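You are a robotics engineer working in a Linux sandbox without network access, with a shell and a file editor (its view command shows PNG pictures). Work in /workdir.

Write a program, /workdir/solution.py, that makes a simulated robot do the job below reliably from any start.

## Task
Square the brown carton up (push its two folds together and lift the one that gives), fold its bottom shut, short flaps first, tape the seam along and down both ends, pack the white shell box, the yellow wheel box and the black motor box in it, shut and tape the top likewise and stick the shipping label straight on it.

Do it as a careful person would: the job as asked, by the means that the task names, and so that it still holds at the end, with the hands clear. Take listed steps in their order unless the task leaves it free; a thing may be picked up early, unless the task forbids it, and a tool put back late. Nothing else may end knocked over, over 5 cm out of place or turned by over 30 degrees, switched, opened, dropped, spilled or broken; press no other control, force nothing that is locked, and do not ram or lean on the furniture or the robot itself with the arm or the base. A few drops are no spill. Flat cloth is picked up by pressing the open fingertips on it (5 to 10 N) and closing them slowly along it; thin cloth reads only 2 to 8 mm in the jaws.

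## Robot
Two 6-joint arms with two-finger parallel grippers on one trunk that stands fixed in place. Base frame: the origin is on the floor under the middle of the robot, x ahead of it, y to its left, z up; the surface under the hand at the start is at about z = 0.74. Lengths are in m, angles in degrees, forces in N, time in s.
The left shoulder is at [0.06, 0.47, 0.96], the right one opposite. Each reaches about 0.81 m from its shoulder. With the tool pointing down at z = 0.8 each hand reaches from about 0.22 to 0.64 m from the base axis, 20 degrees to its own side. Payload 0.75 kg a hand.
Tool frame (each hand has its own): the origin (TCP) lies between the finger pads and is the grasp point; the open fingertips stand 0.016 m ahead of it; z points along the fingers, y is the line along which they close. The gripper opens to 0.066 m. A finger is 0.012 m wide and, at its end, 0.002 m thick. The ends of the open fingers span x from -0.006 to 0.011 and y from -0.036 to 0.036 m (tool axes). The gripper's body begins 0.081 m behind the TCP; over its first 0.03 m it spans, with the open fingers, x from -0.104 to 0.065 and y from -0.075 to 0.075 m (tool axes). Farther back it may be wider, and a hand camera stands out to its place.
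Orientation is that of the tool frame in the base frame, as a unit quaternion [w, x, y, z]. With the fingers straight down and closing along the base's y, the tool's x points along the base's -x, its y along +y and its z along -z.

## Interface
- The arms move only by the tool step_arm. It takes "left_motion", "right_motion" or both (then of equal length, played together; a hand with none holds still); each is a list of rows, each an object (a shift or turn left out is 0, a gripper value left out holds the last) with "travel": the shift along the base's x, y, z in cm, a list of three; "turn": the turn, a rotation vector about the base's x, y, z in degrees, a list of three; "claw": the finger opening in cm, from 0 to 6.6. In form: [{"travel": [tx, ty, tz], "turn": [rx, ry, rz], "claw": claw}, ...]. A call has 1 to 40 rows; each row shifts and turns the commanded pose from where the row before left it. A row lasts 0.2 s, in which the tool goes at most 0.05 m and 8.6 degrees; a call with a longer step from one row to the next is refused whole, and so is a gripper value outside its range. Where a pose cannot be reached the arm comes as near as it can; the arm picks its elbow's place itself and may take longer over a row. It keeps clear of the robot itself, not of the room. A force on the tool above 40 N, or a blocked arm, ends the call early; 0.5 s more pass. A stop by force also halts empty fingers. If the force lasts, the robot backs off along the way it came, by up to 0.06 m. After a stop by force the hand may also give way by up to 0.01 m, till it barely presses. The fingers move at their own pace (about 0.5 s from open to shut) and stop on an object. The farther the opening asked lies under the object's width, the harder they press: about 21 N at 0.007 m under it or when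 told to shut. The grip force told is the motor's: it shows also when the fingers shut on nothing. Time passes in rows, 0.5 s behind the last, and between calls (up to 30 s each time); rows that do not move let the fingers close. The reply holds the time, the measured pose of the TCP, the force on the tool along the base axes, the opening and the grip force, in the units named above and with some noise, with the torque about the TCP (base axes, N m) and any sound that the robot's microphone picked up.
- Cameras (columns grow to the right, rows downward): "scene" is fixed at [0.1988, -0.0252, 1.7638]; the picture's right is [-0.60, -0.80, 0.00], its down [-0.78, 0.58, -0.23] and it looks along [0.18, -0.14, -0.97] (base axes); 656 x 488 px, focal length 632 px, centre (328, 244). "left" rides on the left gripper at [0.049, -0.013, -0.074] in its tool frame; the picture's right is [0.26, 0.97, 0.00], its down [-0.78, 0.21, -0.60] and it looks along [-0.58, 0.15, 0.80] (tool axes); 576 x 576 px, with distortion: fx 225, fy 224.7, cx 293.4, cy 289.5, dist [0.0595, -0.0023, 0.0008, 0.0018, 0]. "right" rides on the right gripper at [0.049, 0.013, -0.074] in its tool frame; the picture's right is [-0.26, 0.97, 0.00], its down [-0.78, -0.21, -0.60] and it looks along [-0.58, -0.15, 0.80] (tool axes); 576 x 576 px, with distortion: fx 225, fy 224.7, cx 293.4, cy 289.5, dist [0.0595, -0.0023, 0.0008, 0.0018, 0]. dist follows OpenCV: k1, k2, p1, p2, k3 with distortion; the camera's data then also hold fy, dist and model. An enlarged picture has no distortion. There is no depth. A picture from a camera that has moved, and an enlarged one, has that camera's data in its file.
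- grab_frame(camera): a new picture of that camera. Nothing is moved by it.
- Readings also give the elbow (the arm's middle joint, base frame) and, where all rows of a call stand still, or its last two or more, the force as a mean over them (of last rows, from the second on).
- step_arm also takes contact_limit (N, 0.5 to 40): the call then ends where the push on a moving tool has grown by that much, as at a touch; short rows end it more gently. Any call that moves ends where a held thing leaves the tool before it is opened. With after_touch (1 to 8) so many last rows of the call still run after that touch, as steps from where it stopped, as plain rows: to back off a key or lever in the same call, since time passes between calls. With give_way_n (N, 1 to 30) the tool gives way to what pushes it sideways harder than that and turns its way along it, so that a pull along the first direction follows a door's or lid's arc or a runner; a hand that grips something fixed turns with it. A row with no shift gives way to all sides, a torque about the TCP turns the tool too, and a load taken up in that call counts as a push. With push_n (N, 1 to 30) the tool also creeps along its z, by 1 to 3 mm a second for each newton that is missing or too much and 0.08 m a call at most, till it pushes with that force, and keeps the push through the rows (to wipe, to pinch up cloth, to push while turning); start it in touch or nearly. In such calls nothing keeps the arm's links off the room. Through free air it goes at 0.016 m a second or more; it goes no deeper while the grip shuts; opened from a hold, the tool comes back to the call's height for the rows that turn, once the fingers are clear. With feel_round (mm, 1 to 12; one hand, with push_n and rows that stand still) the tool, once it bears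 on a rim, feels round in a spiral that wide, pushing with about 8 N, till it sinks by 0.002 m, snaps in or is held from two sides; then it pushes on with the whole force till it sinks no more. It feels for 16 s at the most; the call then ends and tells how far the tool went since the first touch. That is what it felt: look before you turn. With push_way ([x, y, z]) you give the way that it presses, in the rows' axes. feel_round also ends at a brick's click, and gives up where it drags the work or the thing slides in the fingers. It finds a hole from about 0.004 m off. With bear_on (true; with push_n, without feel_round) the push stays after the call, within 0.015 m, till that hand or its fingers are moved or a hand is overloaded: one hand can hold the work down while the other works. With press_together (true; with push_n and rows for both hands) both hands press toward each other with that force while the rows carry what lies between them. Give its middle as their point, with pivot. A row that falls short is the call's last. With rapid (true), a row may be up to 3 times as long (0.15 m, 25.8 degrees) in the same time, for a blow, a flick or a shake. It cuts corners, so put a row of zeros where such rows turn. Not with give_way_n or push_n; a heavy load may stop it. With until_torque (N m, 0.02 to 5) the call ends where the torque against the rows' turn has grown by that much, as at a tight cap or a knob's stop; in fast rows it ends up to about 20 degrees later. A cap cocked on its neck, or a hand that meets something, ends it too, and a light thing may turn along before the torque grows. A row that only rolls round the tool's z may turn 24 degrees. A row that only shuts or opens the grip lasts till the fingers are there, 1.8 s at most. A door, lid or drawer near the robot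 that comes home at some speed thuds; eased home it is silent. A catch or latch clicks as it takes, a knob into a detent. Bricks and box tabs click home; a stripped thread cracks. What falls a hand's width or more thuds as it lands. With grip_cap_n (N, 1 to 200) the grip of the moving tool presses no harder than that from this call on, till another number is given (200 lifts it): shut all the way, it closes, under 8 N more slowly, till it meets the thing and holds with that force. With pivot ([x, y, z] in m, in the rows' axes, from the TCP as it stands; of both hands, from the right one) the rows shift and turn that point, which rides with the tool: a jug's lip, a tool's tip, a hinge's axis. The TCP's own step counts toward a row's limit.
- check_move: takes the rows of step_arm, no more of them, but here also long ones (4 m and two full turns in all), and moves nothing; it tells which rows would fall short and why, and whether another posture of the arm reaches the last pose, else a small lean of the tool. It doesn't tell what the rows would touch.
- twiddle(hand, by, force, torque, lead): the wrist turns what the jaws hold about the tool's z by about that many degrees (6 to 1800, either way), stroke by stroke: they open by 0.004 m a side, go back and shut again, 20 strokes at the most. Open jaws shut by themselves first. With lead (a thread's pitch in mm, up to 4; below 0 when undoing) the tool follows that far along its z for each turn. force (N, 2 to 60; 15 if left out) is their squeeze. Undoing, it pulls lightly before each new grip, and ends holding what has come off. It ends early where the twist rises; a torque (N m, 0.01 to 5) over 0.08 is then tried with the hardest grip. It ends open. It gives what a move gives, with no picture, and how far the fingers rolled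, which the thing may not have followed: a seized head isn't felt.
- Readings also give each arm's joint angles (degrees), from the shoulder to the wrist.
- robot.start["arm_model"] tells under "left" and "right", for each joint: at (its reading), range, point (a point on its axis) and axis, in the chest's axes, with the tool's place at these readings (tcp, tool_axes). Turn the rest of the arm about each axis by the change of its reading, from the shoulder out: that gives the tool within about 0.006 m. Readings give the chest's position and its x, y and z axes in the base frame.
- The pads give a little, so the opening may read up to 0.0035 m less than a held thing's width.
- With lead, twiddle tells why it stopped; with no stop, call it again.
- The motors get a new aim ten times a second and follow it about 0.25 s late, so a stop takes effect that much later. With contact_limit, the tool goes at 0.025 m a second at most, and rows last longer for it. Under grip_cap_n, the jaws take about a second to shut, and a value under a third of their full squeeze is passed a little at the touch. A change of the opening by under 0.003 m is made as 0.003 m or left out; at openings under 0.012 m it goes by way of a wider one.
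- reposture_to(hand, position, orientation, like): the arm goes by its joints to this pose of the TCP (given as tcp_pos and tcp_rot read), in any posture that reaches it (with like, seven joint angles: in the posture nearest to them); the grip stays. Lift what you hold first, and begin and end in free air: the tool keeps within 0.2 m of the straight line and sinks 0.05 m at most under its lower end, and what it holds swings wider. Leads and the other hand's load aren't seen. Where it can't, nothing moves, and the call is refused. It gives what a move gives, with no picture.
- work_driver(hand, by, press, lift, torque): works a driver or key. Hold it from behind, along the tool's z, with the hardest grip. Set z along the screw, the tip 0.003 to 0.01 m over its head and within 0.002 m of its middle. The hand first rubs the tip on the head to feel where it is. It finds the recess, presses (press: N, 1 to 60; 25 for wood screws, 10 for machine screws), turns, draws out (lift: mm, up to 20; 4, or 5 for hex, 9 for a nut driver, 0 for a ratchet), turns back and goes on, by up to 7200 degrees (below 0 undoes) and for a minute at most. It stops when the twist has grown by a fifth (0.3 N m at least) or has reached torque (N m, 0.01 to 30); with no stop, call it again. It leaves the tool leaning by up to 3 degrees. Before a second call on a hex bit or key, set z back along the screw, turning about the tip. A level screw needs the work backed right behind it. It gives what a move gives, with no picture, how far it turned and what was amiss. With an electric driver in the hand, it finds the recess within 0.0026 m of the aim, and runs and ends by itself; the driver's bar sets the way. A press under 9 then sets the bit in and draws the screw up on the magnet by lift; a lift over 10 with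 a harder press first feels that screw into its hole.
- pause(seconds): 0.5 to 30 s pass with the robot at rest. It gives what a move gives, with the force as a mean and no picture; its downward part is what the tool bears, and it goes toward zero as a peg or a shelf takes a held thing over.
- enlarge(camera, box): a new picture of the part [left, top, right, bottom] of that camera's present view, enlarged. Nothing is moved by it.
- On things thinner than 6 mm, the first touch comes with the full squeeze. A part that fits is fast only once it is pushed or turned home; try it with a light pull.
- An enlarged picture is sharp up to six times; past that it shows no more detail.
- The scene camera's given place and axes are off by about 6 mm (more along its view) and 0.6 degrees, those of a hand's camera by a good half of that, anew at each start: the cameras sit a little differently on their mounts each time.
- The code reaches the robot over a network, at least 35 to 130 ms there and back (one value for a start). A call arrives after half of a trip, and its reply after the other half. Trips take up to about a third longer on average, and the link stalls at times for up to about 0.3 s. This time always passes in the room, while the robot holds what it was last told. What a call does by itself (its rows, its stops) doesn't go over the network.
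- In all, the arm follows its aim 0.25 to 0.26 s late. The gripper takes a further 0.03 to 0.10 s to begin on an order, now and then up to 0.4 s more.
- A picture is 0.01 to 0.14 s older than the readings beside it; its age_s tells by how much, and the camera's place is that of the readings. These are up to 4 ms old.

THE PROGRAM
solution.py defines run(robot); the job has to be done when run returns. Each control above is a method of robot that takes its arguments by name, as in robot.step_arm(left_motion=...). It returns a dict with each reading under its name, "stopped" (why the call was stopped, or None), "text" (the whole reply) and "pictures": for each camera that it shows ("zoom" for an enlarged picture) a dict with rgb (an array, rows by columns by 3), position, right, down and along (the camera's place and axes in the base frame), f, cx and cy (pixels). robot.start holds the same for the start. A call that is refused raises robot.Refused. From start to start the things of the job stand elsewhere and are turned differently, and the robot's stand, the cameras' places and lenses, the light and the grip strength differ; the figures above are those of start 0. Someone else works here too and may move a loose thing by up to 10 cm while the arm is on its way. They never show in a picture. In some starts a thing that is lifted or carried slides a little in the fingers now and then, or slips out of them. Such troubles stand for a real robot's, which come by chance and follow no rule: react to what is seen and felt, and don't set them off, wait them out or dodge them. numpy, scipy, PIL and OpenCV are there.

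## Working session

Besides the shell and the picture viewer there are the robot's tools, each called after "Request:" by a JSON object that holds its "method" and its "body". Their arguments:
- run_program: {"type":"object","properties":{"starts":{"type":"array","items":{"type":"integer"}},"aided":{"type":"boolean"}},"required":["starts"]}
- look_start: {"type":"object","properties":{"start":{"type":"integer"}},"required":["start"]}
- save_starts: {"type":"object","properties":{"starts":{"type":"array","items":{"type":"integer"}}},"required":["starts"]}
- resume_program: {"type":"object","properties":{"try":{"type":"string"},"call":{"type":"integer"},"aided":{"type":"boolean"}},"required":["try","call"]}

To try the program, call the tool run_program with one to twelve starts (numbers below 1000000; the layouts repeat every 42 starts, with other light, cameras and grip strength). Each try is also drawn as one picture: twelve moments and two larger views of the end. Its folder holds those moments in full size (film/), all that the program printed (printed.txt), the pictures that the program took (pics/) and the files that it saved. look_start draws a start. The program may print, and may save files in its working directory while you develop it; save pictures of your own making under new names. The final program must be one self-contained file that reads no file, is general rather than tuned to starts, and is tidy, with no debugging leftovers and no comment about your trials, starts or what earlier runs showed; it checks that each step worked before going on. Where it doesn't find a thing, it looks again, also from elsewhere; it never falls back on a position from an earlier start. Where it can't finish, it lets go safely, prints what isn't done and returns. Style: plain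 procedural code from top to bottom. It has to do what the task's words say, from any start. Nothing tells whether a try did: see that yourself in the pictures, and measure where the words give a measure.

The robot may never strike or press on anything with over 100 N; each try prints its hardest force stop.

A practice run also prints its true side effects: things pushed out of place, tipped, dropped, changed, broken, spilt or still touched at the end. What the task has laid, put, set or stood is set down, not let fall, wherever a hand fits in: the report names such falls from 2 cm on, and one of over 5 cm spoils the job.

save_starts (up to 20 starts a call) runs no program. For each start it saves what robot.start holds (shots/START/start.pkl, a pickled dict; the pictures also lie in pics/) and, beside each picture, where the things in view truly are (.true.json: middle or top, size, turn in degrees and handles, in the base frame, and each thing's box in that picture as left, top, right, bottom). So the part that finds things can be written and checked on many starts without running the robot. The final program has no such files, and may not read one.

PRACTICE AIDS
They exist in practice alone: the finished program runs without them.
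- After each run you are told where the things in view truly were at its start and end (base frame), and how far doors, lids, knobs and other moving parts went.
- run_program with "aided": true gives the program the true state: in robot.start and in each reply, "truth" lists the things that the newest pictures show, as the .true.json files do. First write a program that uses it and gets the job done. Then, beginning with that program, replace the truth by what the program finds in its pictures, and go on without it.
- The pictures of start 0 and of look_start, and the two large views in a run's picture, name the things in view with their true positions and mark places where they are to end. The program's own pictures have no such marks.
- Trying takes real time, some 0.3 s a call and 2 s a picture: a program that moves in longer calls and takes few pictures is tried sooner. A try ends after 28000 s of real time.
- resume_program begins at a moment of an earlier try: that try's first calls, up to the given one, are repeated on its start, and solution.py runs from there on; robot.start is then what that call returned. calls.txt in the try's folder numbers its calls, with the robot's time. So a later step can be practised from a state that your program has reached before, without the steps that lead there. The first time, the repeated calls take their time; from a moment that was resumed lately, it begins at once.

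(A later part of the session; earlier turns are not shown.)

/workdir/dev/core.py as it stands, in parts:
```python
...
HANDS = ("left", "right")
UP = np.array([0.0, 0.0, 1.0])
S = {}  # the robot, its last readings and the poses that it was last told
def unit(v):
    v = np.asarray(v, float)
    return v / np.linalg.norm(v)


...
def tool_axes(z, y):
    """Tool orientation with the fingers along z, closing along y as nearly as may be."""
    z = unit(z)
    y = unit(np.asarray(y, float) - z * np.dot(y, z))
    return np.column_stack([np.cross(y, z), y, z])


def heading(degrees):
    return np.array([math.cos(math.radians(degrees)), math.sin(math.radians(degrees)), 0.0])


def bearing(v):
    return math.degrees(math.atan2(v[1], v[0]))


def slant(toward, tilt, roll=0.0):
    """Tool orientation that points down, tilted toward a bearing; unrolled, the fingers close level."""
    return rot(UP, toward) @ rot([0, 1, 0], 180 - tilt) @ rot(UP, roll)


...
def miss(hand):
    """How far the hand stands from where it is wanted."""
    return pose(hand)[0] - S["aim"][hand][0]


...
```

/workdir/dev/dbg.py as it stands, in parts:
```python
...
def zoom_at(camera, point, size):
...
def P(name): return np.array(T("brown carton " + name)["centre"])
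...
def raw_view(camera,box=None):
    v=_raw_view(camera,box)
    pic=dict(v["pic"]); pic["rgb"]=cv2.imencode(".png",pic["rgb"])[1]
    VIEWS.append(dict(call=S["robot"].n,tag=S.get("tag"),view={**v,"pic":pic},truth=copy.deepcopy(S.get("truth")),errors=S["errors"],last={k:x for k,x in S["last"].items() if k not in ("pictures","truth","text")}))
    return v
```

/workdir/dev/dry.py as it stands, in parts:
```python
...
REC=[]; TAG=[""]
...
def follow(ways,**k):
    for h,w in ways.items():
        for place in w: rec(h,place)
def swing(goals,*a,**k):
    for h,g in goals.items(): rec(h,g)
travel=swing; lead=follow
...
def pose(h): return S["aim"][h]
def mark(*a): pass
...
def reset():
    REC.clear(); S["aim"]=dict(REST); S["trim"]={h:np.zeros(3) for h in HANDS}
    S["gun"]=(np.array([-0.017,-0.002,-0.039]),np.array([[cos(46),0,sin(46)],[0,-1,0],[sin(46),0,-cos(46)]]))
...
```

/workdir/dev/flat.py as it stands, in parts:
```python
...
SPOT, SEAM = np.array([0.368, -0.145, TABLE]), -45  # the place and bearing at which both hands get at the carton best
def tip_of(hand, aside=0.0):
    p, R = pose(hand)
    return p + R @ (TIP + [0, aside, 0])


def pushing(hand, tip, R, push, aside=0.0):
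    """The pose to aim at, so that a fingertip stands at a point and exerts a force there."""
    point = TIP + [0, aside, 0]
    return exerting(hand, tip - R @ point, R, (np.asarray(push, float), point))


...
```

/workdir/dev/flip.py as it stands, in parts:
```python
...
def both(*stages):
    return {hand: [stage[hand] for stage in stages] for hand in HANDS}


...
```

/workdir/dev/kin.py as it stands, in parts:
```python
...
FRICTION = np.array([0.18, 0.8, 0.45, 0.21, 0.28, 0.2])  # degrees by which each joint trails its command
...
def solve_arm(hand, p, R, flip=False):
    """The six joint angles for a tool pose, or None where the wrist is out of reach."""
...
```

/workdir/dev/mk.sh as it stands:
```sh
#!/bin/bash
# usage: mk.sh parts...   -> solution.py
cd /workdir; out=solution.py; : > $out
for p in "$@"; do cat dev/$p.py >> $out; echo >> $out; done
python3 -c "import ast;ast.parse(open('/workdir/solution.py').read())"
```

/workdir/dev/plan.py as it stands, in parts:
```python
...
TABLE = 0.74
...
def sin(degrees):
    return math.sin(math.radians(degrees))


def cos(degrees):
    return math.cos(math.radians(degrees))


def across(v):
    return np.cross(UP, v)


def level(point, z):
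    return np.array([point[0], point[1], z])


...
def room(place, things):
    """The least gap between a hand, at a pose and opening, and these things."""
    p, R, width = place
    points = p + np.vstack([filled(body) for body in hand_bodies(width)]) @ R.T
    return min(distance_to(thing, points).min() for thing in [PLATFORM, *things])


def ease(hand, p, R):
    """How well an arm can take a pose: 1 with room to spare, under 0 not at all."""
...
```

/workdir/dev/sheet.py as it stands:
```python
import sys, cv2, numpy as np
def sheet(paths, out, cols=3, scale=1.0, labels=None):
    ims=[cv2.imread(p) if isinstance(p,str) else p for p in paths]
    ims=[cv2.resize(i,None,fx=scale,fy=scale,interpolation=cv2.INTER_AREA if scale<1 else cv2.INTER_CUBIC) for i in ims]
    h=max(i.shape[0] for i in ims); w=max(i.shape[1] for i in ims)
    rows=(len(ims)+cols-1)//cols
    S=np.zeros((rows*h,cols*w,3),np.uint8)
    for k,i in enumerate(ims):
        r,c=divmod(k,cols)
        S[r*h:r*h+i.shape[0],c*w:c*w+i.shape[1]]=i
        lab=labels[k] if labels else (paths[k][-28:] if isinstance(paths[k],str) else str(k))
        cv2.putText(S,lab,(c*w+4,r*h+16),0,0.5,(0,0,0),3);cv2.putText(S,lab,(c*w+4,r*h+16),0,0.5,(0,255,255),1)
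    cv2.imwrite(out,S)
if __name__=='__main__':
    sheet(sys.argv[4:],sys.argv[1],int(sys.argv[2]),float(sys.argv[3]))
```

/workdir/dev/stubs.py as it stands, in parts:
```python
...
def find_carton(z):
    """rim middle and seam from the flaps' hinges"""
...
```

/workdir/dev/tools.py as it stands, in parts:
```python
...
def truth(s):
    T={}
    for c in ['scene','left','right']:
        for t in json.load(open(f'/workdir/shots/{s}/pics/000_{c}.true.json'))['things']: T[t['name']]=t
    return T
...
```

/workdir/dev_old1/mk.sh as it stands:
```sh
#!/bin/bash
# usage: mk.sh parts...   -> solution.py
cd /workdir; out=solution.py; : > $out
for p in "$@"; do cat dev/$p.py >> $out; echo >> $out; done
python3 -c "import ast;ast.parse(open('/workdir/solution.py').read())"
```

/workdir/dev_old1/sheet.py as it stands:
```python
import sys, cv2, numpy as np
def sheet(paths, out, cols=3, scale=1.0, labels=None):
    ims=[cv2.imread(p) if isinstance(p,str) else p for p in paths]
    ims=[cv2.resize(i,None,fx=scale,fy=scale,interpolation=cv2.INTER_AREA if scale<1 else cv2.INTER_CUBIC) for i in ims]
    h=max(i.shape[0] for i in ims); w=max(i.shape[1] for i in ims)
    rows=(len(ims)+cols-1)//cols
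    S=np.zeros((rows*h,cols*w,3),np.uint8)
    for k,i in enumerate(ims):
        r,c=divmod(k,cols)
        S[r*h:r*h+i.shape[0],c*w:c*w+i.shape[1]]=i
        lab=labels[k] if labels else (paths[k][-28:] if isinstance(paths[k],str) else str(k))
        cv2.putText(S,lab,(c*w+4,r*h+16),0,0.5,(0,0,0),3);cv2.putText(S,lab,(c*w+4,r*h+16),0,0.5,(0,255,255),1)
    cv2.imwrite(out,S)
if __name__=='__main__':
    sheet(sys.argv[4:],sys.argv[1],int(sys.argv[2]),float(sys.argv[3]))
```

Request:
{"method": "resume_program", "body": {"try": "078_start2", "call": 240, "aided": true}}

```text
start 2: the program ran to its end; ended at 470 s after 26 calls; force stops 0; side effects: sold shell is still touched; sold wheels is still touched; sold motor is still touched; picture: runs/080_start2/film.png
truly, at the start (base frame, m): brown carton middle [0.361, -0.221, 0.742], turned -95.0 degrees; white shell box middle [0.459, -0.053, 0.774], turned -176.0 degrees; brown carton inside top [0.317, -0.217, 0.818], turned -95.0 degrees; yellow wheel box middle [0.319, -0.005, 0.755], turned -122.0 degrees; black motor box middle [0.43, 0.104, 0.758], turned 174.0 degrees; shipping label middle [0.535, 0.117, 0.815], turned -91.0 degrees; brown carton back top flap middle [0.435, -0.379, 0.751], turned to 0.0 degrees (shut 90.0, open 0.0); brown carton back wall middle [0.347, -0.37, 0.751], turned to 178.0 degrees (shut 90.0, open 0.0); brown carton back bottom flap middle [0.259, -0.362, 0.751], turned to 0.0 degrees (shut 90.0, open 0.0); brown carton front top flap middle [0.45, -0.23, 0.742], turned to 0.0 degrees (shut 90.0, open 0.0); brown carton left top flap middle [0.449, -0.194, 0.748], turned to 0.0 degrees (shut 90.0, open 0.0); red tape gun middle [0.439, -0.599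, 0.769], turned 7.0 degrees; brown carton left wall middle [0.365, -0.186, 0.748], turned to 2.0 degrees (shut 90.0, open 0.0); brown carton left bottom flap middle [0.28, -0.178, 0.748], turned to 0.0 degrees (shut 90.0, open 0.0); label feeder middle [0.573, 0.116, 0.777], turned -91.0 degrees; brown carton front bottom flap middle [0.273, -0.213, 0.742], turned to 0.0 degrees (shut 90.0, open 0.0)
truly, at the end (base frame, m): brown carton middle [0.41, -0.065, 0.866], turned 139.0 degrees; white shell box middle [0.064, 0.262, 0.867], turned 1.0 degrees; brown carton inside top [0.359, -0.123, 0.911], turned 139.0 degrees; yellow wheel box middle [0.106, 0.173, 0.848], turned 1.0 degrees; black motor box middle [-0.03, 0.162, 0.851], turned -3.0 degrees; shipping label middle [0.535, 0.117, 0.815], turned -91.0 degrees; brown carton right wall middle [0.275, -0.05, 0.866], turned to 90.7 degrees (shut 90.0, open 0.0); brown carton left wall middle [0.444, -0.197, 0.866], turned to 90.7 degrees (shut 90.0, open 0.0); brown carton left bottom flap middle [0.415, -0.172, 0.913], turned to 89.9 degrees (shut 90.0, open 0.0); brown carton right bottom flap middle [0.305, -0.075, 0.913], turned to 89.9 degrees (shut 90.0, open 0.0); brown carton right top flap middle [0.276, -0.05, 0.782], turned to 0.0 degrees (shut 90.0, open 0.0); brown carton left top flap middle [0.444, -0.197, 0.782], turned to -0.0 degrees (shut 90.0, open 0.0); brown carton back bottom flap middle [0.335, -0.153, 0.917], turned to 89.9 degrees (shut 90.0, open 0.0); brown carton front bottom flap middle [0.384, -0.094, 0.917], turned to 90.2 degrees (shut 90.0, open 0.0); brown carton back wall middle [0.31, -0.182, 0.866], turned to 89.3 degrees (shut 90.0, open 0.0); brown carton back top flap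 middle [0.31, -0.182, 0.778], turned to 0.4 degrees (shut 90.0, open 0.0)
truly, parts that move: brown carton back top flap turns from 90 (shut) to 0 (open) degrees: 0 at the start, 0 to 1.3 on the way, 0.4 at the end; brown carton back wall turns from 90 (shut) to 0 (open) degrees: 178 at the start, 89.3 to 178 on the way, 89.3 at the end; brown carton back bottom flap turns from 90 (shut) to 0 (open) degrees: 0 at the start, 0 to 90.1 on the way, 89.9 at the end; brown carton front top flap turns from 90 (shut) to 0 (open) degrees: 0 at the start, 0 to 1.4 on the way, 1.2 at the end; brown carton left top flap turns from 90 (shut) to 0 (open) degrees: 0 at the start, 0 to 0 on the way, -0 at the end; brown carton left wall turns from 90 (shut) to 0 (open) degrees: 2 at the start, 2 to 90.7 on the way, 90.7 at the end; brown carton left bottom flap turns from 90 (shut) to 0 (open) degrees: 0 at the start, 0 to 90 on the way, 89.9 at the end; brown carton front bottom flap turns from 90 (shut) to 0 (open) degrees: 0 at the start, 0 to 90.3 on the way, 90.2 at the end
restored 079 call 245
(22, 22, 0, 180) [('ri', 0.913), ('le', 0.913)]
          l e=[-6 -2 -3] F=[-6  5 -1] r e=[ 6 -9 -3] F=[ 5 -6  0] | c=0.404,-0.066,0.866 y=139 t=90
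(10, 14, 0, 180) [('ri', 0.927), ('le', 0.931)]
          l e=[ -6   0 -11] F=[-6  0 -6] r e=[  4 -10  -9] F=[12 -6 -4] | c=0.402,-0.067,0.882 y=139 t=90
  !! call 254 left hand out of reach, approached as far as the arm can: row 1 (row 1: the arm would meet the robot's body; short by 0.009 m and 1.0 degrees)
(0, 14, 0, 180) [('ri', 0.927), ('le', 0.932)]
          l e=[ -5   0 -11] F=[-6  0 -6] r e=[  4 -10  -9] F=[11 -5 -4] | c=0.403,-0.067,0.883 y=139 t=90
(30, 30, 90, 90) [('le', 0.913), ('ri', 0.913)]
          l e=[-6 -1 -5] F=[-6  6 -5] r e=[ 6 -9 -2] F=[ 7 -5 -4] | c=0.406,-0.065,0.866 y=138 t=90
(45, 45, 90, 90) [('ri', 0.927), ('le', 0.932)]
          l e=[-7 -1 -6] F=[-6  7 -4] r e=[  7 -11  -2] F=[ 7 -6 -4] | c=0.405,-0.066,0.882 y=139 t=90
## END call 266
```

```bash
cd /workdir && cat > dev/x.py <<'E'
RESUME=240
FLAPS_SHOWN=[]
def body():
    start,X=np.array([0.356,-0.127,0.892]),heading(-40.5)
    def cl(dz,pl,pr,rl,rr,F,gap=0):
        return {"left":pushing("left",start+dz*UP-(0.1135+gap)*X,slant(bearing(X),90-pl,rl),F*X),"right":pushing("right",start+dz*UP+(0.1135+gap)*X,slant(bearing(-X),90-pr,rr),-F*X)}
    def z():
        d={t["name"][13:15]:t["centre"][2] for t in S["truth"] if t["name"] in ("brown carton left bottom flap","brown carton right bottom flap")}; return "L %.0f R %.0f"%(1000*(d.get("ri",0)-0.913),1000*(d.get("le",0)-0.913))
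    follow(both(cl(0,35,35,0,180,0,0.02)),claw={"right":0.0}); raw_view("scene")
    for c in ((10,14,0,180),(10,18,0,180),(10,22,0,180),(10,30,0,180),(10,45,0,180),(10,14,0,180),(15,14,0,180),(22,14,0,180),(30,14,0,180),(45,14,0,180),(22,14,90,180),(30,14,90,180),(38,14,90,180),(45,14,90,180),(55,14,90,180),(38,14,-90,180),(50,14,-90,180)):
        swing(cl(0,*c,0,0.012)); follow(both(cl(0,*c,0,0.003),cl(0,*c,9),cl(0.02,*c,9)),speed=0.03); print(c,z())
        follow(both(cl(0,*c,9),cl(0,*c,0,0.012)),speed=0.03)
E
bash dev/mk.sh core kin plan close cal boxes flat tape flip dbg gundbg stubs x
```

```text
(no output)
```

Request:
{"method": "resume_program", "body": {"try": "078_start2", "call": 240, "aided": true}}

```text
start 2: the program ran to its end; ended at 579 s after 73 calls; force stops 0; side effects: sold shell is still touched; sold wheels is still touched; sold motor is still touched; picture: runs/081_start2/film.png
truly, at the start (base frame, m): brown carton middle [0.361, -0.221, 0.742], turned -95.0 degrees; white shell box middle [0.459, -0.053, 0.774], turned -176.0 degrees; brown carton inside top [0.317, -0.217, 0.818], turned -95.0 degrees; yellow wheel box middle [0.319, -0.005, 0.755], turned -122.0 degrees; black motor box middle [0.43, 0.104, 0.758], turned 174.0 degrees; shipping label middle [0.535, 0.117, 0.815], turned -91.0 degrees; brown carton back top flap middle [0.435, -0.379, 0.751], turned to 0.0 degrees (shut 90.0, open 0.0); brown carton back wall middle [0.347, -0.37, 0.751], turned to 178.0 degrees (shut 90.0, open 0.0); brown carton back bottom flap middle [0.259, -0.362, 0.751], turned to 0.0 degrees (shut 90.0, open 0.0); brown carton front top flap middle [0.45, -0.23, 0.742], turned to 0.0 degrees (shut 90.0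, open 0.0); brown carton left top flap middle [0.449, -0.194, 0.748], turned to 0.0 degrees (shut 90.0, open 0.0); red tape gun middle [0.439, -0.599, 0.769], turned 7.0 degrees; brown carton left wall middle [0.365, -0.186, 0.748], turned to 2.0 degrees (shut 90.0, open 0.0); brown carton left bottom flap middle [0.28, -0.178, 0.748], turned to 0.0 degrees (shut 90.0, open 0.0); label feeder middle [0.573, 0.116, 0.777], turned -91.0 degrees; brown carton front bottom flap middle [0.273, -0.213, 0.742], turned to 0.0 degrees (shut 90.0, open 0.0)
truly, at the end (base frame, m): brown carton middle [0.408, -0.058, 0.866], turned 140.0 degrees; white shell box middle [0.064, 0.262, 0.867], turned 1.0 degrees; brown carton inside top [0.358, -0.116, 0.911], turned 140.0 degrees; yellow wheel box middle [0.106, 0.173, 0.848], turned 1.0 degrees; shipping label middle [0.535, 0.117, 0.815], turned -91.0 degrees; brown carton left wall middle [0.444, -0.19, 0.866], turned to 90.7 degrees (shut 90.0, open 0.0); brown carton right wall middle [0.274, -0.045, 0.866], turned to 90.7 degrees (shut 90.0, open 0.0); brown carton right bottom flap middle [0.303, -0.069, 0.913], turned to 89.7 degrees (shut 90.0, open 0.0); brown carton left bottom flap middle [0.415, -0.165, 0.913], turned to 89.7 degrees (shut 90.0, open 0.0); brown carton left top flap middle [0.444, -0.19, 0.782], turned to -0.0 degrees (shut 90.0, open 0.0); brown carton right top flap middle [0.274, -0.045, 0.782], turned to -0.0 degrees (shut 90.0, open 0.0); brown carton back bottom flap middle [0.335, -0.147, 0.917], turned to 89.6 degrees (shut 90.0, open 0.0); brown carton front bottom flap middle [0.383, -0.087, 0.917], turned to 90.0 degrees (shut 90.0, open 0.0); brown carton back wall middle [0.31,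 -0.176, 0.866], turned to 89.3 degrees (shut 90.0, open 0.0); brown carton back top flap middle [0.311, -0.176, 0.778], turned to 0.9 degrees (shut 90.0, open 0.0); brown carton front top flap middle [0.408, -0.058, 0.778], turned to 1.0 degrees (shut 90.0, open 0.0)
truly, parts that move: brown carton back top flap turns from 90 (shut) to 0 (open) degrees: 0 at the start, 0 to 1 on the way, 0.9 at the end; brown carton back wall turns from 90 (shut) to 0 (open) degrees: 178 at the start, 89.3 to 178 on the way, 89.3 at the end; brown carton back bottom flap turns from 90 (shut) to 0 (open) degrees: 0 at the start, 0 to 90.1 on the way, 89.6 at the end; brown carton front top flap turns from 90 (shut) to 0 (open) degrees: 0 at the start, 0 to 1.1 on the way, 1 at the end; brown carton left top flap turns from 90 (shut) to 0 (open) degrees: 0 at the start, 0 to 0 on the way, -0 at the end; brown carton left wall turns from 90 (shut) to 0 (open) degrees: 2 at the start, 2 to 90.7 on the way, 90.7 at the end; brown carton left bottom flap turns from 90 (shut) to 0 (open) degrees: 0 at the start, 0 to 90 on the way, 89.7 at the end; brown carton front bottom flap turns from 90 (shut) to 0 (open) degrees: 0 at the start, 0 to 90.3 on the way, 90 at the end
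restored 080 call 240
(10, 14, 0, 180) L 14 R 19
(10, 18, 0, 180) L 13 R 14
(10, 22, 0, 180) L 9 R 2
(10, 30, 0, 180) L 13 R 16
(10, 45, 0, 180) L 13 R 12
(10, 14, 0, 180) L 15 R 19
(15, 14, 0, 180) L 16 R 20
(22, 14, 0, 180) L 13 R 18
(30, 14, 0, 180) L 12 R 19
(45, 14, 0, 180) L 11 R 18
(22, 14, 90, 180) L 7 R 18
(30, 14, 90, 180) L 10 R 19
(38, 14, 90, 180) L 15 R 20
(45, 14, 90, 180) L 14 R 19
(55, 14, 90, 180) L 14 R 19
(38, 14, -90, 180) L 14 R 19
(50, 14, -90, 180) L 15 R 19
## END call 313
```

```bash
cd /workdir && cat > dev/x.py <<'E'
RESUME=240
FLAPS_SHOWN=[]
def body():
    start,X=np.array([0.356,-0.127,0.0]),heading(-40.5)
    def cl(dz,zz,pl,pr,w,F,gap=0):
        return {"left":pushing("left",start+(dz+zz)*UP-(0.1135+gap)*X,slant(bearing(X),90-pl,0),F*X),"right":(*pushing("right",start+(dz+zz)*UP+(0.1135+gap)*X,slant(bearing(-X),90-pr,180),-F*X),w)}
    def z():
        d={t["name"][13:15]:t["centre"][2] for t in S["truth"] if t["name"] in ("brown carton left bottom flap","brown carton right bottom flap")}; return "L %.0f R %.0f"%(1000*(d.get("ri",0)-0.913),1000*(d.get("le",0)-0.913))
    follow(both(cl(0,0.86,35,35,0,0,0.02))); raw_view("scene")
    for c in [(0.892,22,22,0)]*3+[(0.892,48,48,0)]*2+[(0.892,48,48,0.06)]*2+[(0.842,48,48,0)]*2+[(0.842,48,48,0.06)]*2+[(0.842,48,14,0.06)]*2+[(0.865,48,48,0.06)]*2:
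        swing(cl(0,*c,0,0.012)); follow(both(cl(0,*c,0,0.003),cl(0,*c,9),cl(0.01,*c,9)),speed=0.03); a=z(); follow(both(cl(0.025,*c,9)),speed=0.03); print(c,a,z())
        follow(both(cl(0,*c,9),cl(0,*c,0,0.012)),speed=0.03)
E
bash dev/mk.sh core kin plan close cal boxes flat tape flip dbg gundbg stubs x
```

```text
(no output)
```

Request:
{"method": "resume_program", "body": {"try": "078_start2", "call": 240, "aided": true}}

```text
start 2: the program ran to its end; ended at 568 s after 82 calls; force stops 1, the hardest at 45 N; side effects: sold shell is still touched; sold wheels is still touched; sold motor is still touched; picture: runs/082_start2/film.png
truly, at the start (base frame, m): brown carton middle [0.361, -0.221, 0.742], turned -95.0 degrees; white shell box middle [0.459, -0.053, 0.774], turned -176.0 degrees; brown carton inside top [0.317, -0.217, 0.818], turned -95.0 degrees; yellow wheel box middle [0.319, -0.005, 0.755], turned -122.0 degrees; black motor box middle [0.43, 0.104, 0.758], turned 174.0 degrees; shipping label middle [0.535, 0.117, 0.815], turned -91.0 degrees; brown carton back top flap middle [0.435, -0.379, 0.751], turned to 0.0 degrees (shut 90.0, open 0.0); brown carton back wall middle [0.347, -0.37, 0.751], turned to 178.0 degrees (shut 90.0, open 0.0); brown carton back bottom flap middle [0.259, -0.362, 0.751], turned to 0.0 degrees (shut 90.0, open 0.0); brown carton front top flap middle [0.45, -0.23, 0.742], turned to 0.0 degrees (shut 90.0, open 0.0); brown carton left top flap middle [0.449, -0.194, 0.748], turned to 0.0 degrees (shut 90.0, open 0.0); red tape gun middle [0.439, -0.599, 0.769], turned 7.0 degrees; brown carton left wall middle [0.365, -0.186, 0.748], turned to 2.0 degrees (shut 90.0, open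 0.0); brown carton left bottom flap middle [0.28, -0.178, 0.748], turned to 0.0 degrees (shut 90.0, open 0.0); label feeder middle [0.573, 0.116, 0.777], turned -91.0 degrees; brown carton front bottom flap middle [0.273, -0.213, 0.742], turned to 0.0 degrees (shut 90.0, open 0.0)
truly, at the end (base frame, m): brown carton middle [0.415, -0.048, 0.866], turned 139.0 degrees; brown carton inside top [0.365, -0.106, 0.911], turned 139.0 degrees; yellow wheel box middle [0.106, 0.173, 0.848], turned 1.0 degrees; shipping label middle [0.535, 0.117, 0.815], turned -91.0 degrees; brown carton right wall middle [0.281, -0.034, 0.866], turned to 90.7 degrees (shut 90.0, open 0.0); brown carton left wall middle [0.451, -0.18, 0.866], turned to 90.7 degrees (shut 90.0, open 0.0); brown carton right bottom flap middle [0.31, -0.058, 0.913], turned to 89.8 degrees (shut 90.0, open 0.0); brown carton left bottom flap middle [0.422, -0.155, 0.913], turned to 89.8 degrees (shut 90.0, open 0.0); brown carton right top flap middle [0.281, -0.034, 0.782], turned to 0.0 degrees (shut 90.0, open 0.0); brown carton left top flap middle [0.451, -0.18, 0.782], turned to -0.0 degrees (shut 90.0, open 0.0); brown carton back bottom flap middle [0.342, -0.137, 0.918], turned to 89.4 degrees (shut 90.0, open 0.0); brown carton back wall middle [0.317, -0.166, 0.866], turned to 89.3 degrees (shut 90.0, open 0.0); brown carton front bottom flap middle [0.39, -0.077, 0.917], turned to 90.1 degrees (shut 90.0, open 0.0); brown carton back top flap middle [0.316, -0.166, 0.778], turned to -0.6 degrees (shut 90.0, open 0.0); brown carton front top flap middle [0.415, -0.048, 0.778], turned to 1.1 degrees (shut 90.0, open 0.0); carton leaflet middle [0.709, -0.191, 0.873], turned -75.0 degrees
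truly, parts that move: brown carton back top flap turns from 90 (shut) to 0 (open) degrees: 0 at the start, -1.2 to 1.8 on the way, -0.6 at the end; brown carton back wall turns from 90 (shut) to 0 (open) degrees: 178 at the start, 89.3 to 178 on the way, 89.3 at the end; brown carton back bottom flap turns from 90 (shut) to 0 (open) degrees: 0 at the start, 0 to 90.1 on the way, 89.4 at the end; brown carton front top flap turns from 90 (shut) to 0 (open) degrees: 0 at the start, -0.4 to 1.7 on the way, 1.1 at the end; brown carton left top flap turns from 90 (shut) to 0 (open) degrees: 0 at the start, 0 to 0 on the way, -0 at the end; brown carton left wall turns from 90 (shut) to 0 (open) degrees: 2 at the start, 2 to 90.7 on the way, 90.7 at the end; brown carton left bottom flap turns from 90 (shut) to 0 (open) degrees: 0 at the start, 0 to 90 on the way, 89.8 at the end; brown carton front bottom flap turns from 90 (shut) to 0 (open) degrees: 0 at the start, 0 to 90.3 on the way, 90.1 at the end
restored 080 call 240
(0.892, 22, 22, 0) L 0 R 0 L 0 R 0
(0.892, 22, 22, 0) L 0 R 1 L 0 R 1
(0.892, 22, 22, 0) L 0 R 2 L 1 R 2
(0.892, 48, 48, 0) L 1 R 2 L 0 R 0
  !! call 268 stopped in row 1 (right hand): the force on the tool passed its limit at 45 N (the readings are from after the stop); the commanded pose is now the measured one
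(0.892, 48, 48, 0) L 0 R 0 L 0 R 0
(0.892, 48, 48, 0.06) L 0 R 0 L 0 R 0
(0.892, 48, 48, 0.06) L 0 R 0 L 0 R 0
(0.842, 48, 48, 0) L 0 R 0 L 0 R 1
(0.842, 48, 48, 0) L 0 R 0 L 0 R 0
(0.842, 48, 48, 0.06) L 0 R 0 L 0 R 0
(0.842, 48, 48, 0.06) L 0 R 0 L 0 R 0
(0.842, 48, 14, 0.06) L 2 R 9 L 16 R 24
(0.842, 48, 14, 0.06) L 2 R 9 L 17 R 24
(0.865, 48, 48, 0.06) L 0 R 0 L 0 R 0
(0.865, 48, 48, 0.06) L 0 R 0 L 0 R 0
## END call 322
```

```bash
cd /workdir
cat dev/tools.py | head -40; python3 - <<'E'
import sys; sys.path.insert(0,'/workdir/dev')
from tools import *
import numpy as np
rows=[]
for s in range(42):
    T={t["name"]:t for t in truth(s)} if isinstance(truth(s),list) else truth(s)
    l=T.get("carton leaflet"); g=T.get("red tape gun")
    if s==0: print(l); print(list(T))
    rows.append((s,l and (l["centre"][:2],l["yaw"]),g and g["centre"][:2]))
for r in rows: print(r)
E
```

```text
import sys, json, glob, pickle, os
sys.path.insert(0,'/workdir/dev')
from core import *
from sheet import sheet
np.set_printoptions(precision=4, suppress=True, linewidth=200)
def load(path):
    d=json.load(open(path.replace('.png','.json')))
    pic={k:(np.array(v) if isinstance(v,list) else v) for k,v in d.items()}
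    pic['rgb']=cv2.imread(path)[...,::-1].copy()
    return pic
def ortho(pic,x0,x1,y0,y1,z,res=0.001,grid=0.0):
    # up = +x, left = +y
    xs=np.arange(x1,x0,-res); ys=np.arange(y1,y0,-res)
    P=np.stack(np.broadcast_arrays(xs[:,None],ys[None,:],z),-1)
    uv=project(pic,P).astype(np.float32)
    im=cv2.remap(np.ascontiguousarray(pic['rgb'][...,::-1]),uv[...,0]-0.5,uv[...,1]-0.5,cv2.INTER_LINEAR)
    if grid:
        o=im.copy()
        for x in np.arange(np.ceil(x0/grid)*grid,x1,grid):
            r=int(round((x1-x)/res)); cv2.line(o,(0,r),(im.shape[1],r),(255,0,0),1); cv2.putText(im,'%.2f'%x,(2,r-2),0,0.35,(0,0,0),1);cv2.putText(o,'%.2f'%x,(2,r-2),0,0.35,(0,0,0),1)
        for y in np.arange(np.ceil(y0/grid)*grid,y1,grid):
            c=int(round((y1-y)/res)); cv2.line(o,(c,0),(c,im.shape[0]),(255,0,0),1); cv2.putText(im,'%.2f'%y,(c+2,10),0,0.35,(0,0,0),1);cv2.putText(o,'%.2f'%y,(c+2,10),0,0.35,(0,0,0),1)
        im=cv2.addWeighted(im,0.7,o,0.3,0)
    return im
def truth(s):
    T={}
    for c in ['scene','left','right']:
        for t in json.load(open(f'/workdir/shots/{s}/pics/000_{c}.true.json'))['things']: T[t['name']]=t
    return T
def start(s): return pickle.load(open(f'/workdir/shots/{s}/start.pkl','rb'))
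None
['brown carton', 'white shell box', 'brown carton inside', 'yellow wheel box', 'black motor box', 'shipping label', 'label feeder', 'brown carton left top flap', 'brown carton back wall', 'brown carton left wall', 'brown carton back top flap', 'brown carton back bottom flap', 'brown carton front top flap', 'brown carton left bottom flap', 'red tape gun', 'brown carton front bottom flap']
(0, None, [0.389, -0.549])
(1, ([0.752, -0.056], -92.0), None)
(2, None, [0.439, -0.599])
(3, None, None)
(4, None, None)
(5, None, None)
(6, ([0.738, -0.057], -98.0), None)
(7, ([0.648, -0.138], -85.0), None)
(8, ([0.741, 0.09], -94.0), None)
(9, None, None)
(10, None, None)
(11, None, None)
(12, None, [0.439, -0.499])
(13, None, [0.439, -0.499])
(14, None, None)
(15, None, [0.389, -0.549])
(16, None, [0.439, -0.599])
(17, ([0.699, 0.04], -90.0), None)
(18, None, [0.389, -0.549])
(19, None, None)
(20, None, [0.439, -0.449])
(21, ([0.699, 0.032], -84.0), None)
(22, None, None)
(23, None, None)
(24, None, None)
(25, ([0.714, -0.031], -98.0), None)
(26, None, None)
(27, None, None)
(28, ([0.709, -0.016], -91.0), None)
(29, None, [0.489, -0.549])
(30, None, None)
(31, None, [0.389, -0.399])
(32, None, [0.489, -0.399])
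(33, None, [0.389, -0.549])
(34, None, [0.439, -0.399])
(35, None, None)
(36, None, None)
(37, ([0.768, -0.035], -94.0), [0.439, -0.449])
(38, ([0.769, -0.057], -99.0), [0.439, -0.599])
(39, None, [0.439, -0.499])
(40, None, None)
(41, None, None)
```

```bash
cd /workdir && cat > dev/flip.py <<'E'


def clasping(middle, seam, pitch, roll, gap=0.0, squeeze=0.0):
    """The carton between the hands: the left one's shut fingertips are its pivot, the right one's open ones roll it."""
    lean = np.interp(pitch, [0, 50], [43, 52])
    fingers = slant(-36, math.degrees(math.asin(min(1.0, cos(lean) / (heading(-36) @ seam)))))[:, 2]
    end = (0.1135 + gap) * seam
    return {"left": pushing("left", middle - end - 0.002 * seam, tool_axes(fingers, LS * seam), squeeze * seam + 0.5 * UP),
            "right": pushing("right", middle + end + 0.007 * sin(pitch) * seam, slant(bearing(-seam), 90 - pitch, roll),
                             -squeeze * seam + 0.4 * UP)}


def both(*stages):
    return {hand: [stage[hand] for stage in stages] for hand in HANDS}


def turn_over(middle, seam):
    """Clasps the carton by its ends, lifts it, rolls it over and sets it down on its bottom."""
    start, end, aloft = level(middle, TABLE + 0.099), level(SPOT, TABLE + 0.08), np.array([0.335, -0.13, 0.945])
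    above = clasping(start + 0.02 * UP, seam, 45, 180, 0.03)
    travel({"left": (*above["left"], 0.0), "right": (*above["right"], 0.05)}, 1.05)
    swing(clasping(start, seam, 45, 180, 0.012))
    st("near")
    follow(both(clasping(start, seam, 45, 180), clasping(start, seam, 45, 180, 0, 10)), speed=0.04)
    st("clasp"); mark("clasp")
    stages = [(start + 0.04 * UP, seam, 40, 180), (aloft, heading(-55), 20, 180)]
    stages += [(aloft, heading(-62), 0, roll) for roll in (180, 135, 90, 45, 0)]
    stages += [(aloft, heading(-55), 20, 0), (end + 0.06 * UP, heading(SEAM), 42, 0), (end + 0.02 * UP, heading(SEAM), 48, 0)]
    for stage in stages:
        follow(both(clasping(*stage, 0, 10)), speed=0.08, spin=25)
        ends("%.0f,%.0f" % stage[2:], *stage[:2])
    follow(both(clasping(end - 0.003 * UP, heading(SEAM), 48, 0, 0, 8)), speed=0.04)
    ends("down", end, heading(SEAM))
    follow(both(clasping(end, heading(SEAM), 48, 0), clasping(end + 0.005 * UP, heading(SEAM), 48, 0, 0.015),
                clasping(end + 0.14 * UP, heading(SEAM), 48, 0, 0.035)), speed=0.06)
E
cat > dev/t.py <<'E'
exec(open('/workdir/dev/dry.py').read().split('if __name__')[0]); exec(open('/workdir/dev/flip.py').read())
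def st(*a):pass
def ends(*a):pass
for LS in (1,-1):
  reset(); turn_over(np.array([0.361,-0.132,0.9]),heading(-40.5))
  for h in ("left",):
    for t,hh,p,R in REC[::1]:
        if hh==h: print(h[0],p,solve_arm(h,p,R).round(),"%.2f"%ease(h,p,R),"%.3f"%room((p,R,0.0),[]),R[:,0].round(1))
E
python3 dev/t.py | uniq
```

```text
l [ 0.242 -0.032  0.872] [ 79.  27.  98. -49.  35. -16.] 1.00 0.046 [0.6 0.8 0.1]
l [ 0.256 -0.044  0.852] [ 78.  32.  95. -51.  33. -15.] 1.00 0.026 [0.6 0.8 0.1]
l [ 0.265 -0.052  0.852] [ 77.  33.  92. -49.  33. -18.] 1.00 0.026 [0.6 0.8 0.1]
l [ 0.273 -0.055  0.861] [ 76.  33.  91. -50.  33. -18.] 1.00 0.032 [0.6 0.8 0.1]
l [ 0.273 -0.055  0.9  ] [ 77.  29.  90. -46.  36. -23.] 1.00 0.069 [0.6 0.8 0.1]
l [ 0.263 -0.033  0.964] [ 78.  19.  97. -53.  38. -39.] 1.00 0.122 [0.8 0.5 0.3]
l [ 0.272 -0.026  0.962] [ 79.  18. 103. -73.  35. -34.] 1.00 0.116 [0.8 0.4 0.5]
l [ 0.263 -0.033  0.964] [ 78.  19.  97. -53.  38. -39.] 1.00 0.122 [0.8 0.5 0.3]
l [ 0.285 -0.062  0.902] [ 75.  30.  87. -45.  36. -32.] 1.00 0.072 [0.7 0.7 0.1]
l [ 0.286 -0.063  0.863] [ 75.  34.  88. -48.  33. -27.] 1.00 0.038 [0.7 0.7 0.1]
l [ 0.284 -0.062  0.838] [ 75.  37.  89. -51.  31. -23.] 1.00 0.019 [0.7 0.7 0.1]
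l [ 0.278 -0.058  0.833] [ 76.  37.  90. -50.  32. -24.] 1.00 0.013 [0.7 0.7 0.1]
l [ 0.268 -0.047  0.838] [ 77.  34.  93. -51.  32. -21.] 1.00 0.012 [0.7 0.7 0.1]
l [ 0.254 -0.033  0.973] [ 78.  19.  89. -36.  46. -40.] 1.00 0.147 [0.7 0.7 0.1]
l [ 0.242 -0.032  0.872] [ 79.  27.  98. -49.  35. 164.] 0.38 0.046 [-0.6 -0.8 -0.1]
l [ 0.256 -0.044  0.852] [ 78.  32.  95. -51.  33. 165.] 0.36 0.026 [-0.6 -0.8 -0.1]
l [ 0.265 -0.052  0.852] [ 77.  33.  92. -49.  33. 162.] 0.54 0.026 [-0.6 -0.8 -0.1]
l [ 0.273 -0.055  0.861] [ 76.  33.  91. -50.  33. 162.] 0.54 0.032 [-0.6 -0.8 -0.1]
l [ 0.273 -0.055  0.9  ] [ 77.  29.  90. -46.  36. 157.] 0.89 0.069 [-0.6 -0.8 -0.1]
l [ 0.263 -0.033  0.964] [ 78.  19.  97. -53.  38. 141.] 1.00 0.122 [-0.8 -0.5 -0.3]
l [ 0.272 -0.026  0.962] [ 79.  18. 103. -73.  35. 146.] 1.00 0.111 [-0.8 -0.4 -0.5]
l [ 0.263 -0.033  0.964] [ 78.  19.  97. -53.  38. 141.] 1.00 0.122 [-0.8 -0.5 -0.3]
l [ 0.285 -0.062  0.902] [ 75.  30.  87. -45.  36. 148.] 1.00 0.072 [-0.7 -0.7 -0.1]
l [ 0.286 -0.063  0.863] [ 75.  34.  88. -48.  33. 153.] 1.00 0.038 [-0.7 -0.7 -0.1]
l [ 0.284 -0.062  0.838] [ 75.  37.  89. -51.  31. 157.] 0.88 0.019 [-0.7 -0.7 -0.1]
l [ 0.278 -0.058  0.833] [ 76.  37.  90. -50.  32. 156.] 0.92 0.013 [-0.7 -0.7 -0.1]
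l [ 0.268 -0.047  0.838] [ 77.  34.  93. -51.  32. 159.] 0.74 0.012 [-0.7 -0.7 -0.1]
l [ 0.254 -0.033  0.973] [ 78.  19.  89. -36.  46. 140.] 1.00 0.147 [-0.7 -0.7 -0.1]
```

```bash
cd /workdir && sed -i 's/LS \* seam/seam/' dev/flip.py && cat > dev/x.py <<'E'
RESUME=232
FLAPS_SHOWN=[]
def ends(tag,m,X):
    raw_view("scene"); L=np.column_stack([X,across(X),UP]); out=""
    for n in ("right wall","left wall","inside"):
        if any(t["name"]=="brown carton "+n for t in S["truth"]): out+=" %s %s"%(n[0],((P(n)-m)@L*1000).round().astype(int))
    print("%-8s"%tag,out," ".join("%s e=%s"%(h[0],(miss(h)@L*1000).round().astype(int)) for h in HANDS))
def body():
    rim,X=find_carton(0.917)
    turn_over(rim,X); mark("flipped")
    find_carton(0.841); zoom_at("scene",rim,0.4)
E
bash dev/mk.sh core kin plan close cal boxes flat tape flip dbg gundbg stubs x
```

```text
(no output)
```

Request:
{"method": "resume_program", "body": {"try": "077_start2", "call": 232, "aided": true}}

```text
start 2: the program crashed; ended at 426 s after 10 calls; force stops 0; side effects: parcel right is still touched; parcel left is still touched; sold shell is still touched; sold wheels is still touched; sold motor is still touched; picture: runs/083_start2/film.png
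truly, at the start (base frame, m): brown carton middle [0.361, -0.221, 0.742], turned -95.0 degrees; white shell box middle [0.459, -0.053, 0.774], turned -176.0 degrees; brown carton inside top [0.317, -0.217, 0.818], turned -95.0 degrees; yellow wheel box middle [0.319, -0.005, 0.755], turned -122.0 degrees; black motor box middle [0.43, 0.104, 0.758], turned 174.0 degrees; shipping label middle [0.535, 0.117, 0.815], turned -91.0 degrees; brown carton back top flap middle [0.435, -0.379, 0.751], turned to 0.0 degrees (shut 90.0, open 0.0); brown carton back wall middle [0.347, -0.37, 0.751], turned to 178.0 degrees (shut 90.0, open 0.0); brown carton back bottom flap middle [0.259, -0.362, 0.751], turned to 0.0 degrees (shut 90.0, open 0.0); brown carton front top flap middle [0.45, -0.23, 0.742], turned to 0.0 degrees (shut 90.0, open 0.0); brown carton left top flap middle [0.449, -0.194, 0.748], turned to 0.0 degrees (shut 90.0, open 0.0); red tape gun middle [0.439, -0.599, 0.769], turned 7.0 degrees; brown carton left wall middle [0.365, -0.186, 0.748], turned to 2.0 degrees (shut 90.0, open 0.0); brown carton left bottom flap middle [0.28, -0.178, 0.748], turned to 0.0 degrees (shut 90.0, open 0.0); label feeder middle [0.573, 0.116, 0.777], turned -91.0 degrees; brown carton front bottom flap middle [0.273, -0.213, 0.742], turned to 0.0 degrees (shut 90.0, open 0.0)
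truly, at the end (base frame, m): brown carton middle [0.409, -0.07, 0.897], turned 139.0 degrees; brown carton inside top [0.359, -0.129, 0.941], turned 139.0 degrees; yellow wheel box middle [0.106, 0.173, 0.848], turned 1.0 degrees; shipping label middle [0.535, 0.117, 0.815], turned -91.0 degrees; brown carton right wall middle [0.275, -0.055, 0.899], turned to 90.7 degrees (shut 90.0, open 0.0); brown carton left wall middle [0.444, -0.202, 0.894], turned to 90.7 degrees (shut 90.0, open 0.0); brown carton left bottom flap middle [0.415, -0.178, 0.941], turned to 90.0 degrees (shut 90.0, open 0.0); brown carton right bottom flap middle [0.305, -0.081, 0.945], turned to 90.0 degrees (shut 90.0, open 0.0); brown carton left top flap middle [0.443, -0.2, 0.809], turned to -0.0 degrees (shut 90.0, open 0.0); brown carton front bottom flap middle [0.385, -0.099, 0.947], turned to 90.3 degrees (shut 90.0, open 0.0); brown carton back bottom flap middle [0.336, -0.159, 0.947], turned to 90.1 degrees (shut 90.0, open 0.0); brown carton back wall middle [0.31, -0.187, 0.896], turned to 89.3 degrees (shut 90.0, open 0.0); brown carton back top flap middle [0.309, -0.185, 0.807], turned to 1.0 degrees (shut 90.0, open 0.0); brown carton front top flap middle [0.407, -0.068, 0.808], turned to 1.1 degrees (shut 90.0, open 0.0); carton leaflet middle [0.709, -0.191, 0.873], turned -75.0 degrees; label feeder middle [0.573, 0.116, 0.777], turned -91.0 degrees
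truly, parts that move: brown carton back top flap turns from 90 (shut) to 0 (open) degrees: 0 at the start, 0 to 1 on the way, 1 at the end; brown carton back wall turns from 90 (shut) to 0 (open) degrees: 178 at the start, 89.3 to 178 on the way, 89.3 at the end; brown carton back bottom flap turns from 90 (shut) to 0 (open) degrees: 0 at the start, 0 to 90.1 on the way, 90.1 at the end; brown carton front top flap turns from 90 (shut) to 0 (open) degrees: 0 at the start, 0 to 1.1 on the way, 1.1 at the end; brown carton left top flap turns from 90 (shut) to 0 (open) degrees: 0 at the start, 0 to 0 on the way, -0 at the end; brown carton left wall turns from 90 (shut) to 0 (open) degrees: 2 at the start, 2 to 90.7 on the way, 90.7 at the end; brown carton left bottom flap turns from 90 (shut) to 0 (open) degrees: 0 at the start, 0 to 90 on the way, 90 at the end; brown carton front bottom flap turns from 90 (shut) to 0 (open) degrees: 0 at the start, 0 to 90.3 on the way, 90.3 at the end
restored 078 call 233
   carton 0.361 -0.132 z=0.915 brg -40.5 b=90 f=90 l=90 r=90 th [90.7, 90.7] spread 0.0040
near      l e=[0 0 1] F=[-2  5  2] r e=[0 1 0] F=[-6 -2 -1] | c=0.410,-0.073,0.866 y=140 t=90
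clasp     l e=[-8  2 -4] F=[-10  11  -1] r e=[  9 -12  -6] F=[15 -5 -2] | c=0.404,-0.071,0.867 y=139 t=90
## MARK clasp call 240 t=424.3
## END call 242
Traceback (most recent call last):
  File "solution.py", line 1189, in run
    body()
    ~~~~^^
  File "solution.py", line 1344, in body
    turn_over(rim,X); mark("flipped")
    ~~~~~~~~~^^^^^^^
  File "solution.py", line 1052, in turn_over
    ends("%.0f,%.0f" % stage[2:], *stage[:2])
    ~~~~^^^^^^^^^^^^^^^^^^^^^^^^^^^^^^^^^^^^^
  File "solution.py", line 1340, in ends
    if any(t["name"]=="brown carton "+n for t in S["truth"]): out+=" %s %s"%(n[0],((P(n)-m)@L*1000).round().astype(int))
                                                                                    ~^^^
  File "solution.py", line 1120, in P
    def P(name): return np.array(T("brown carton " + name)["centre"])
                                 ~~~~~~~~~~~~~~~~~~~~~~~~~^^^^^^^^^^
KeyError: 'centre'
```

```bash
cd /workdir && sed -i 's/("right wall","left wall","inside")/("right wall","left wall","front wall","back wall")/; s/^RESUME=.*/RESUME=232/' dev/x.py && sed -i 's/%(n\[0\],/%(n[:2],/' dev/x.py && bash dev/mk.sh core kin plan close cal boxes flat tape flip dbg gundbg stubs x
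```

```text
(no output)
```

Request:
{"method": "resume_program", "body": {"try": "077_start2", "call": 232, "aided": true}}

```text
start 2: the program ran to its end; ended at 452 s after 34 calls; force stops 1, the hardest at 40 N; side effects: sold shell is still touched; sold wheels is still touched; sold motor is still touched; picture: runs/084_start2/film.png
truly, at the start (base frame, m): brown carton middle [0.361, -0.221, 0.742], turned -95.0 degrees; white shell box middle [0.459, -0.053, 0.774], turned -176.0 degrees; brown carton inside top [0.317, -0.217, 0.818], turned -95.0 degrees; yellow wheel box middle [0.319, -0.005, 0.755], turned -122.0 degrees; black motor box middle [0.43, 0.104, 0.758], turned 174.0 degrees; shipping label middle [0.535, 0.117, 0.815], turned -91.0 degrees; brown carton back top flap middle [0.435, -0.379, 0.751], turned to 0.0 degrees (shut 90.0, open 0.0); brown carton back wall middle [0.347, -0.37, 0.751], turned to 178.0 degrees (shut 90.0, open 0.0); brown carton back bottom flap middle [0.259, -0.362, 0.751], turned to 0.0 degrees (shut 90.0, open 0.0); brown carton front top flap middle [0.45, -0.23, 0.742], turned to 0.0 degrees (shut 90.0, open 0.0); brown carton left top flap middle [0.449, -0.194, 0.748], turned to 0.0 degrees (shut 90.0, open 0.0); red tape gun middle [0.439, -0.599, 0.769], turned 7.0 degrees; brown carton left wall middle [0.365, -0.186, 0.748], turned to 2.0 degrees (shut 90.0, open 0.0); brown carton left bottom flap middle [0.28, -0.178, 0.748], turned to 0.0 degrees (shut 90.0, open 0.0); label feeder middle [0.573, 0.116, 0.777], turned -91.0 degrees; brown carton front bottom flap middle [0.273, -0.213, 0.742], turned to 0.0 degrees (shut 90.0, open 0.0)
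truly, at the end (base frame, m): brown carton middle [0.356, -0.137, 0.895], turned 140.0 degrees; white shell box middle [0.064, 0.262, 0.867], turned 1.0 degrees; brown carton inside top [0.327, -0.171, 0.819], turned 140.0 degrees; yellow wheel box middle [0.106, 0.173, 0.848], turned 1.0 degrees; black motor box middle [-0.03, 0.162, 0.851], turned -3.0 degrees; shipping label middle [0.535, 0.117, 0.815], turned -91.0 degrees; brown carton right wall middle [0.272, -0.065, 0.818], turned to 90.7 degrees (shut 90.0, open 0.0); brown carton left wall middle [0.442, -0.21, 0.819], turned to 90.7 degrees (shut 90.0, open 0.0); brown carton right top flap middle [0.326, 0.0, 0.819], turned to 0.0 degrees (shut 90.0, open 0.0); brown carton front top flap middle [0.414, -0.069, 0.895], turned to 1.1 degrees (shut 90.0, open 0.0); brown carton right bottom flap middle [0.27, -0.126, 0.819], turned to 89.9 degrees (shut 90.0, open 0.0); brown carton left top flap middle [0.496, -0.145, 0.819], turned to 1.3 degrees (shut 90.0, open 0.0); brown carton left bottom flap middle [0.383, -0.221, 0.818], turned to 89.9 degrees (shut 90.0, open 0.0); brown carton front bottom flap middle [0.323, -0.175, 0.857], turned to 90.2 degrees (shut 90.0, open 0.0); brown carton back bottom flap middle [0.325, -0.177, 0.78], turned to 90.0 degrees (shut 90.0, open 0.0); carton leaflet middle [0.709, -0.191, 0.873], turned -75.0 degrees
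truly, parts that move: brown carton back top flap turns from 90 (shut) to 0 (open) degrees: 0 at the start, 0 to 1 on the way, 1 at the end; brown carton back wall turns from 90 (shut) to 0 (open) degrees: 178 at the start, 89.3 to 178 on the way, 89.3 at the end; brown carton back bottom flap turns from 90 (shut) to 0 (open) degrees: 0 at the start, 0 to 90.1 on the way, 90 at the end; brown carton front top flap turns from 90 (shut) to 0 (open) degrees: 0 at the start, 0 to 1.1 on the way, 1.1 at the end; brown carton left top flap turns from 90 (shut) to 0 (open) degrees: 0 at the start, 0 to 3.7 on the way, 1.3 at the end; brown carton left wall turns from 90 (shut) to 0 (open) degrees: 2 at the start, 2 to 90.7 on the way, 90.7 at the end; brown carton left bottom flap turns from 90 (shut) to 0 (open) degrees: 0 at the start, 0 to 90 on the way, 89.9 at the end; brown carton front bottom flap turns from 90 (shut) to 0 (open) degrees: 0 at the start, 0 to 90.3 on the way, 90.2 at the end
restored 083 call 233
   carton 0.361 -0.132 z=0.915 brg -40.5 b=90 f=90 l=90 r=90 th [90.7, 90.7] spread 0.0040
near      l e=[ 0  2 -3] F=[ 0 -4  0] r e=[-1  0  0] F=[ 0 -1 -3] | c=0.410,-0.073,0.866 y=140 t=90
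clasp     l e=[-8  4 -7] F=[-9  8  0] r e=[  7 -12  -6] F=[11 -6 -2] | c=0.403,-0.069,0.867 y=139 t=90
## MARK clasp call 240 t=424.2
40,180    ri [-122   -1   19] le [103  -2  17] ba [ -8 -78  17] l e=[ -9  -2 -16] r e=[11 -2 -3]
20,180    ri [-122  -15  -71] le [101 -15 -86] ba [ -15  -43 -149] l e=[ -6   0 -12] r e=[ 7 -1 -5]
0,180     ri [-112  -27 -127] le [ 109   10 -126] l e=[-3 -2 -9] r e=[0 0 2]
0,135     ri [-112  -27 -127] le [ 109   10 -126] l e=[-4 -1 -9] r e=[ 0 -1  1]
0,90      ri [-112  -27 -127] le [ 109   10 -126] l e=[-4 -1 -8] r e=[ 0 -2  1]
0,45      ri [-112  -27 -127] le [ 109   10 -126] l e=[-4 -1 -8] r e=[ 0 -2  1]
0,0       ri [-112  -27 -127] le [ 109   10 -126] l e=[-4 -1 -8] r e=[ 0 -2  0]
20,0      ri [-114  -13 -127] le [ 110   -4 -126] l e=[-3  2 -4] r e=[ 0  0 -2]
42,0      ri [-140   -8  -62] le [ 82 -38 -62] l e=[ 0  0 10] r e=[0 1 4]
48,0      ri [-130  -13  -22] le [ 92 -41 -22] l e=[ 8 -3 48] r e=[5 0 3]
  !! call 261 stopped in row 4 (left hand): the force on the tool passed its limit at 40 N (the readings are from after the stop); the commanded pose is now the measured one
down      ri [-127  -14   -2] le [ 95 -42  -1] l e=[0 0 0] r e=[0 0 0]
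## MARK flipped call 263 t=451.5
   carton 0.337 -0.123 z=0.819 brg 45.0 l=90 r=0 th [90.7, 90.7] spread 0.2441
## END call 266
```

```bash
cd /workdir && cat > dev/x.py <<'E'
RESUME=240
FLAPS_SHOWN=[]
def ends(tag):
    raw_view("scene"); d={t["name"][13:]:np.array(T(t["name"])["centre"]) for t in S["truth"] if t["name"].startswith("brown carton ") and "centre" in t}
    try:
        X=unit(d["left wall"]-d["right wall"]); m=(d["left wall"]+d["right wall"])/2
        Z=unit((d["left bottom flap"]+d["right bottom flap"])/2-m); Y=np.cross(Z,X); L=np.column_stack([X,Y,Z])
        print("%-12s"%tag,"tipL",((tip_of("left")-m)@L*1000).round().astype(int),"tipR",((tip_of("right")-m)@L*1000).round().astype(int),"roll %.0f"%math.degrees(math.atan2(Y[2],Z[2])),"z %.3f"%m[2],"nL",(X@pose("left")[1]).round(2))
    except KeyError as e: print(tag,"missing",e)
def body():
    start,X=np.array([0.361,-0.132,0.839]),heading(-40.5)
    ends("0")
    for dz,b,p in ((0.02,-40.5,45),(0.04,-40.5,45),(0.04,-40.5,45),(0.04,-40.5,45),(0.04,-40.5,38),(0.04,-40.5,30),(0.04,-40.5,20),(0.04,-40.5,10),(0.04,-45,10),(0.04,-50,10),(0.04,-55,10),(0.04,-60,10)):
        follow(both(clasping(start+dz*UP,heading(b),p,180,0,10)),speed=0.08,spin=25); ends("%d %d %d"%(dz*1000,b,p))
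E
bash dev/mk.sh core kin plan close cal boxes flat tape flip dbg gundbg stubs x
```

```text
(no output)
```

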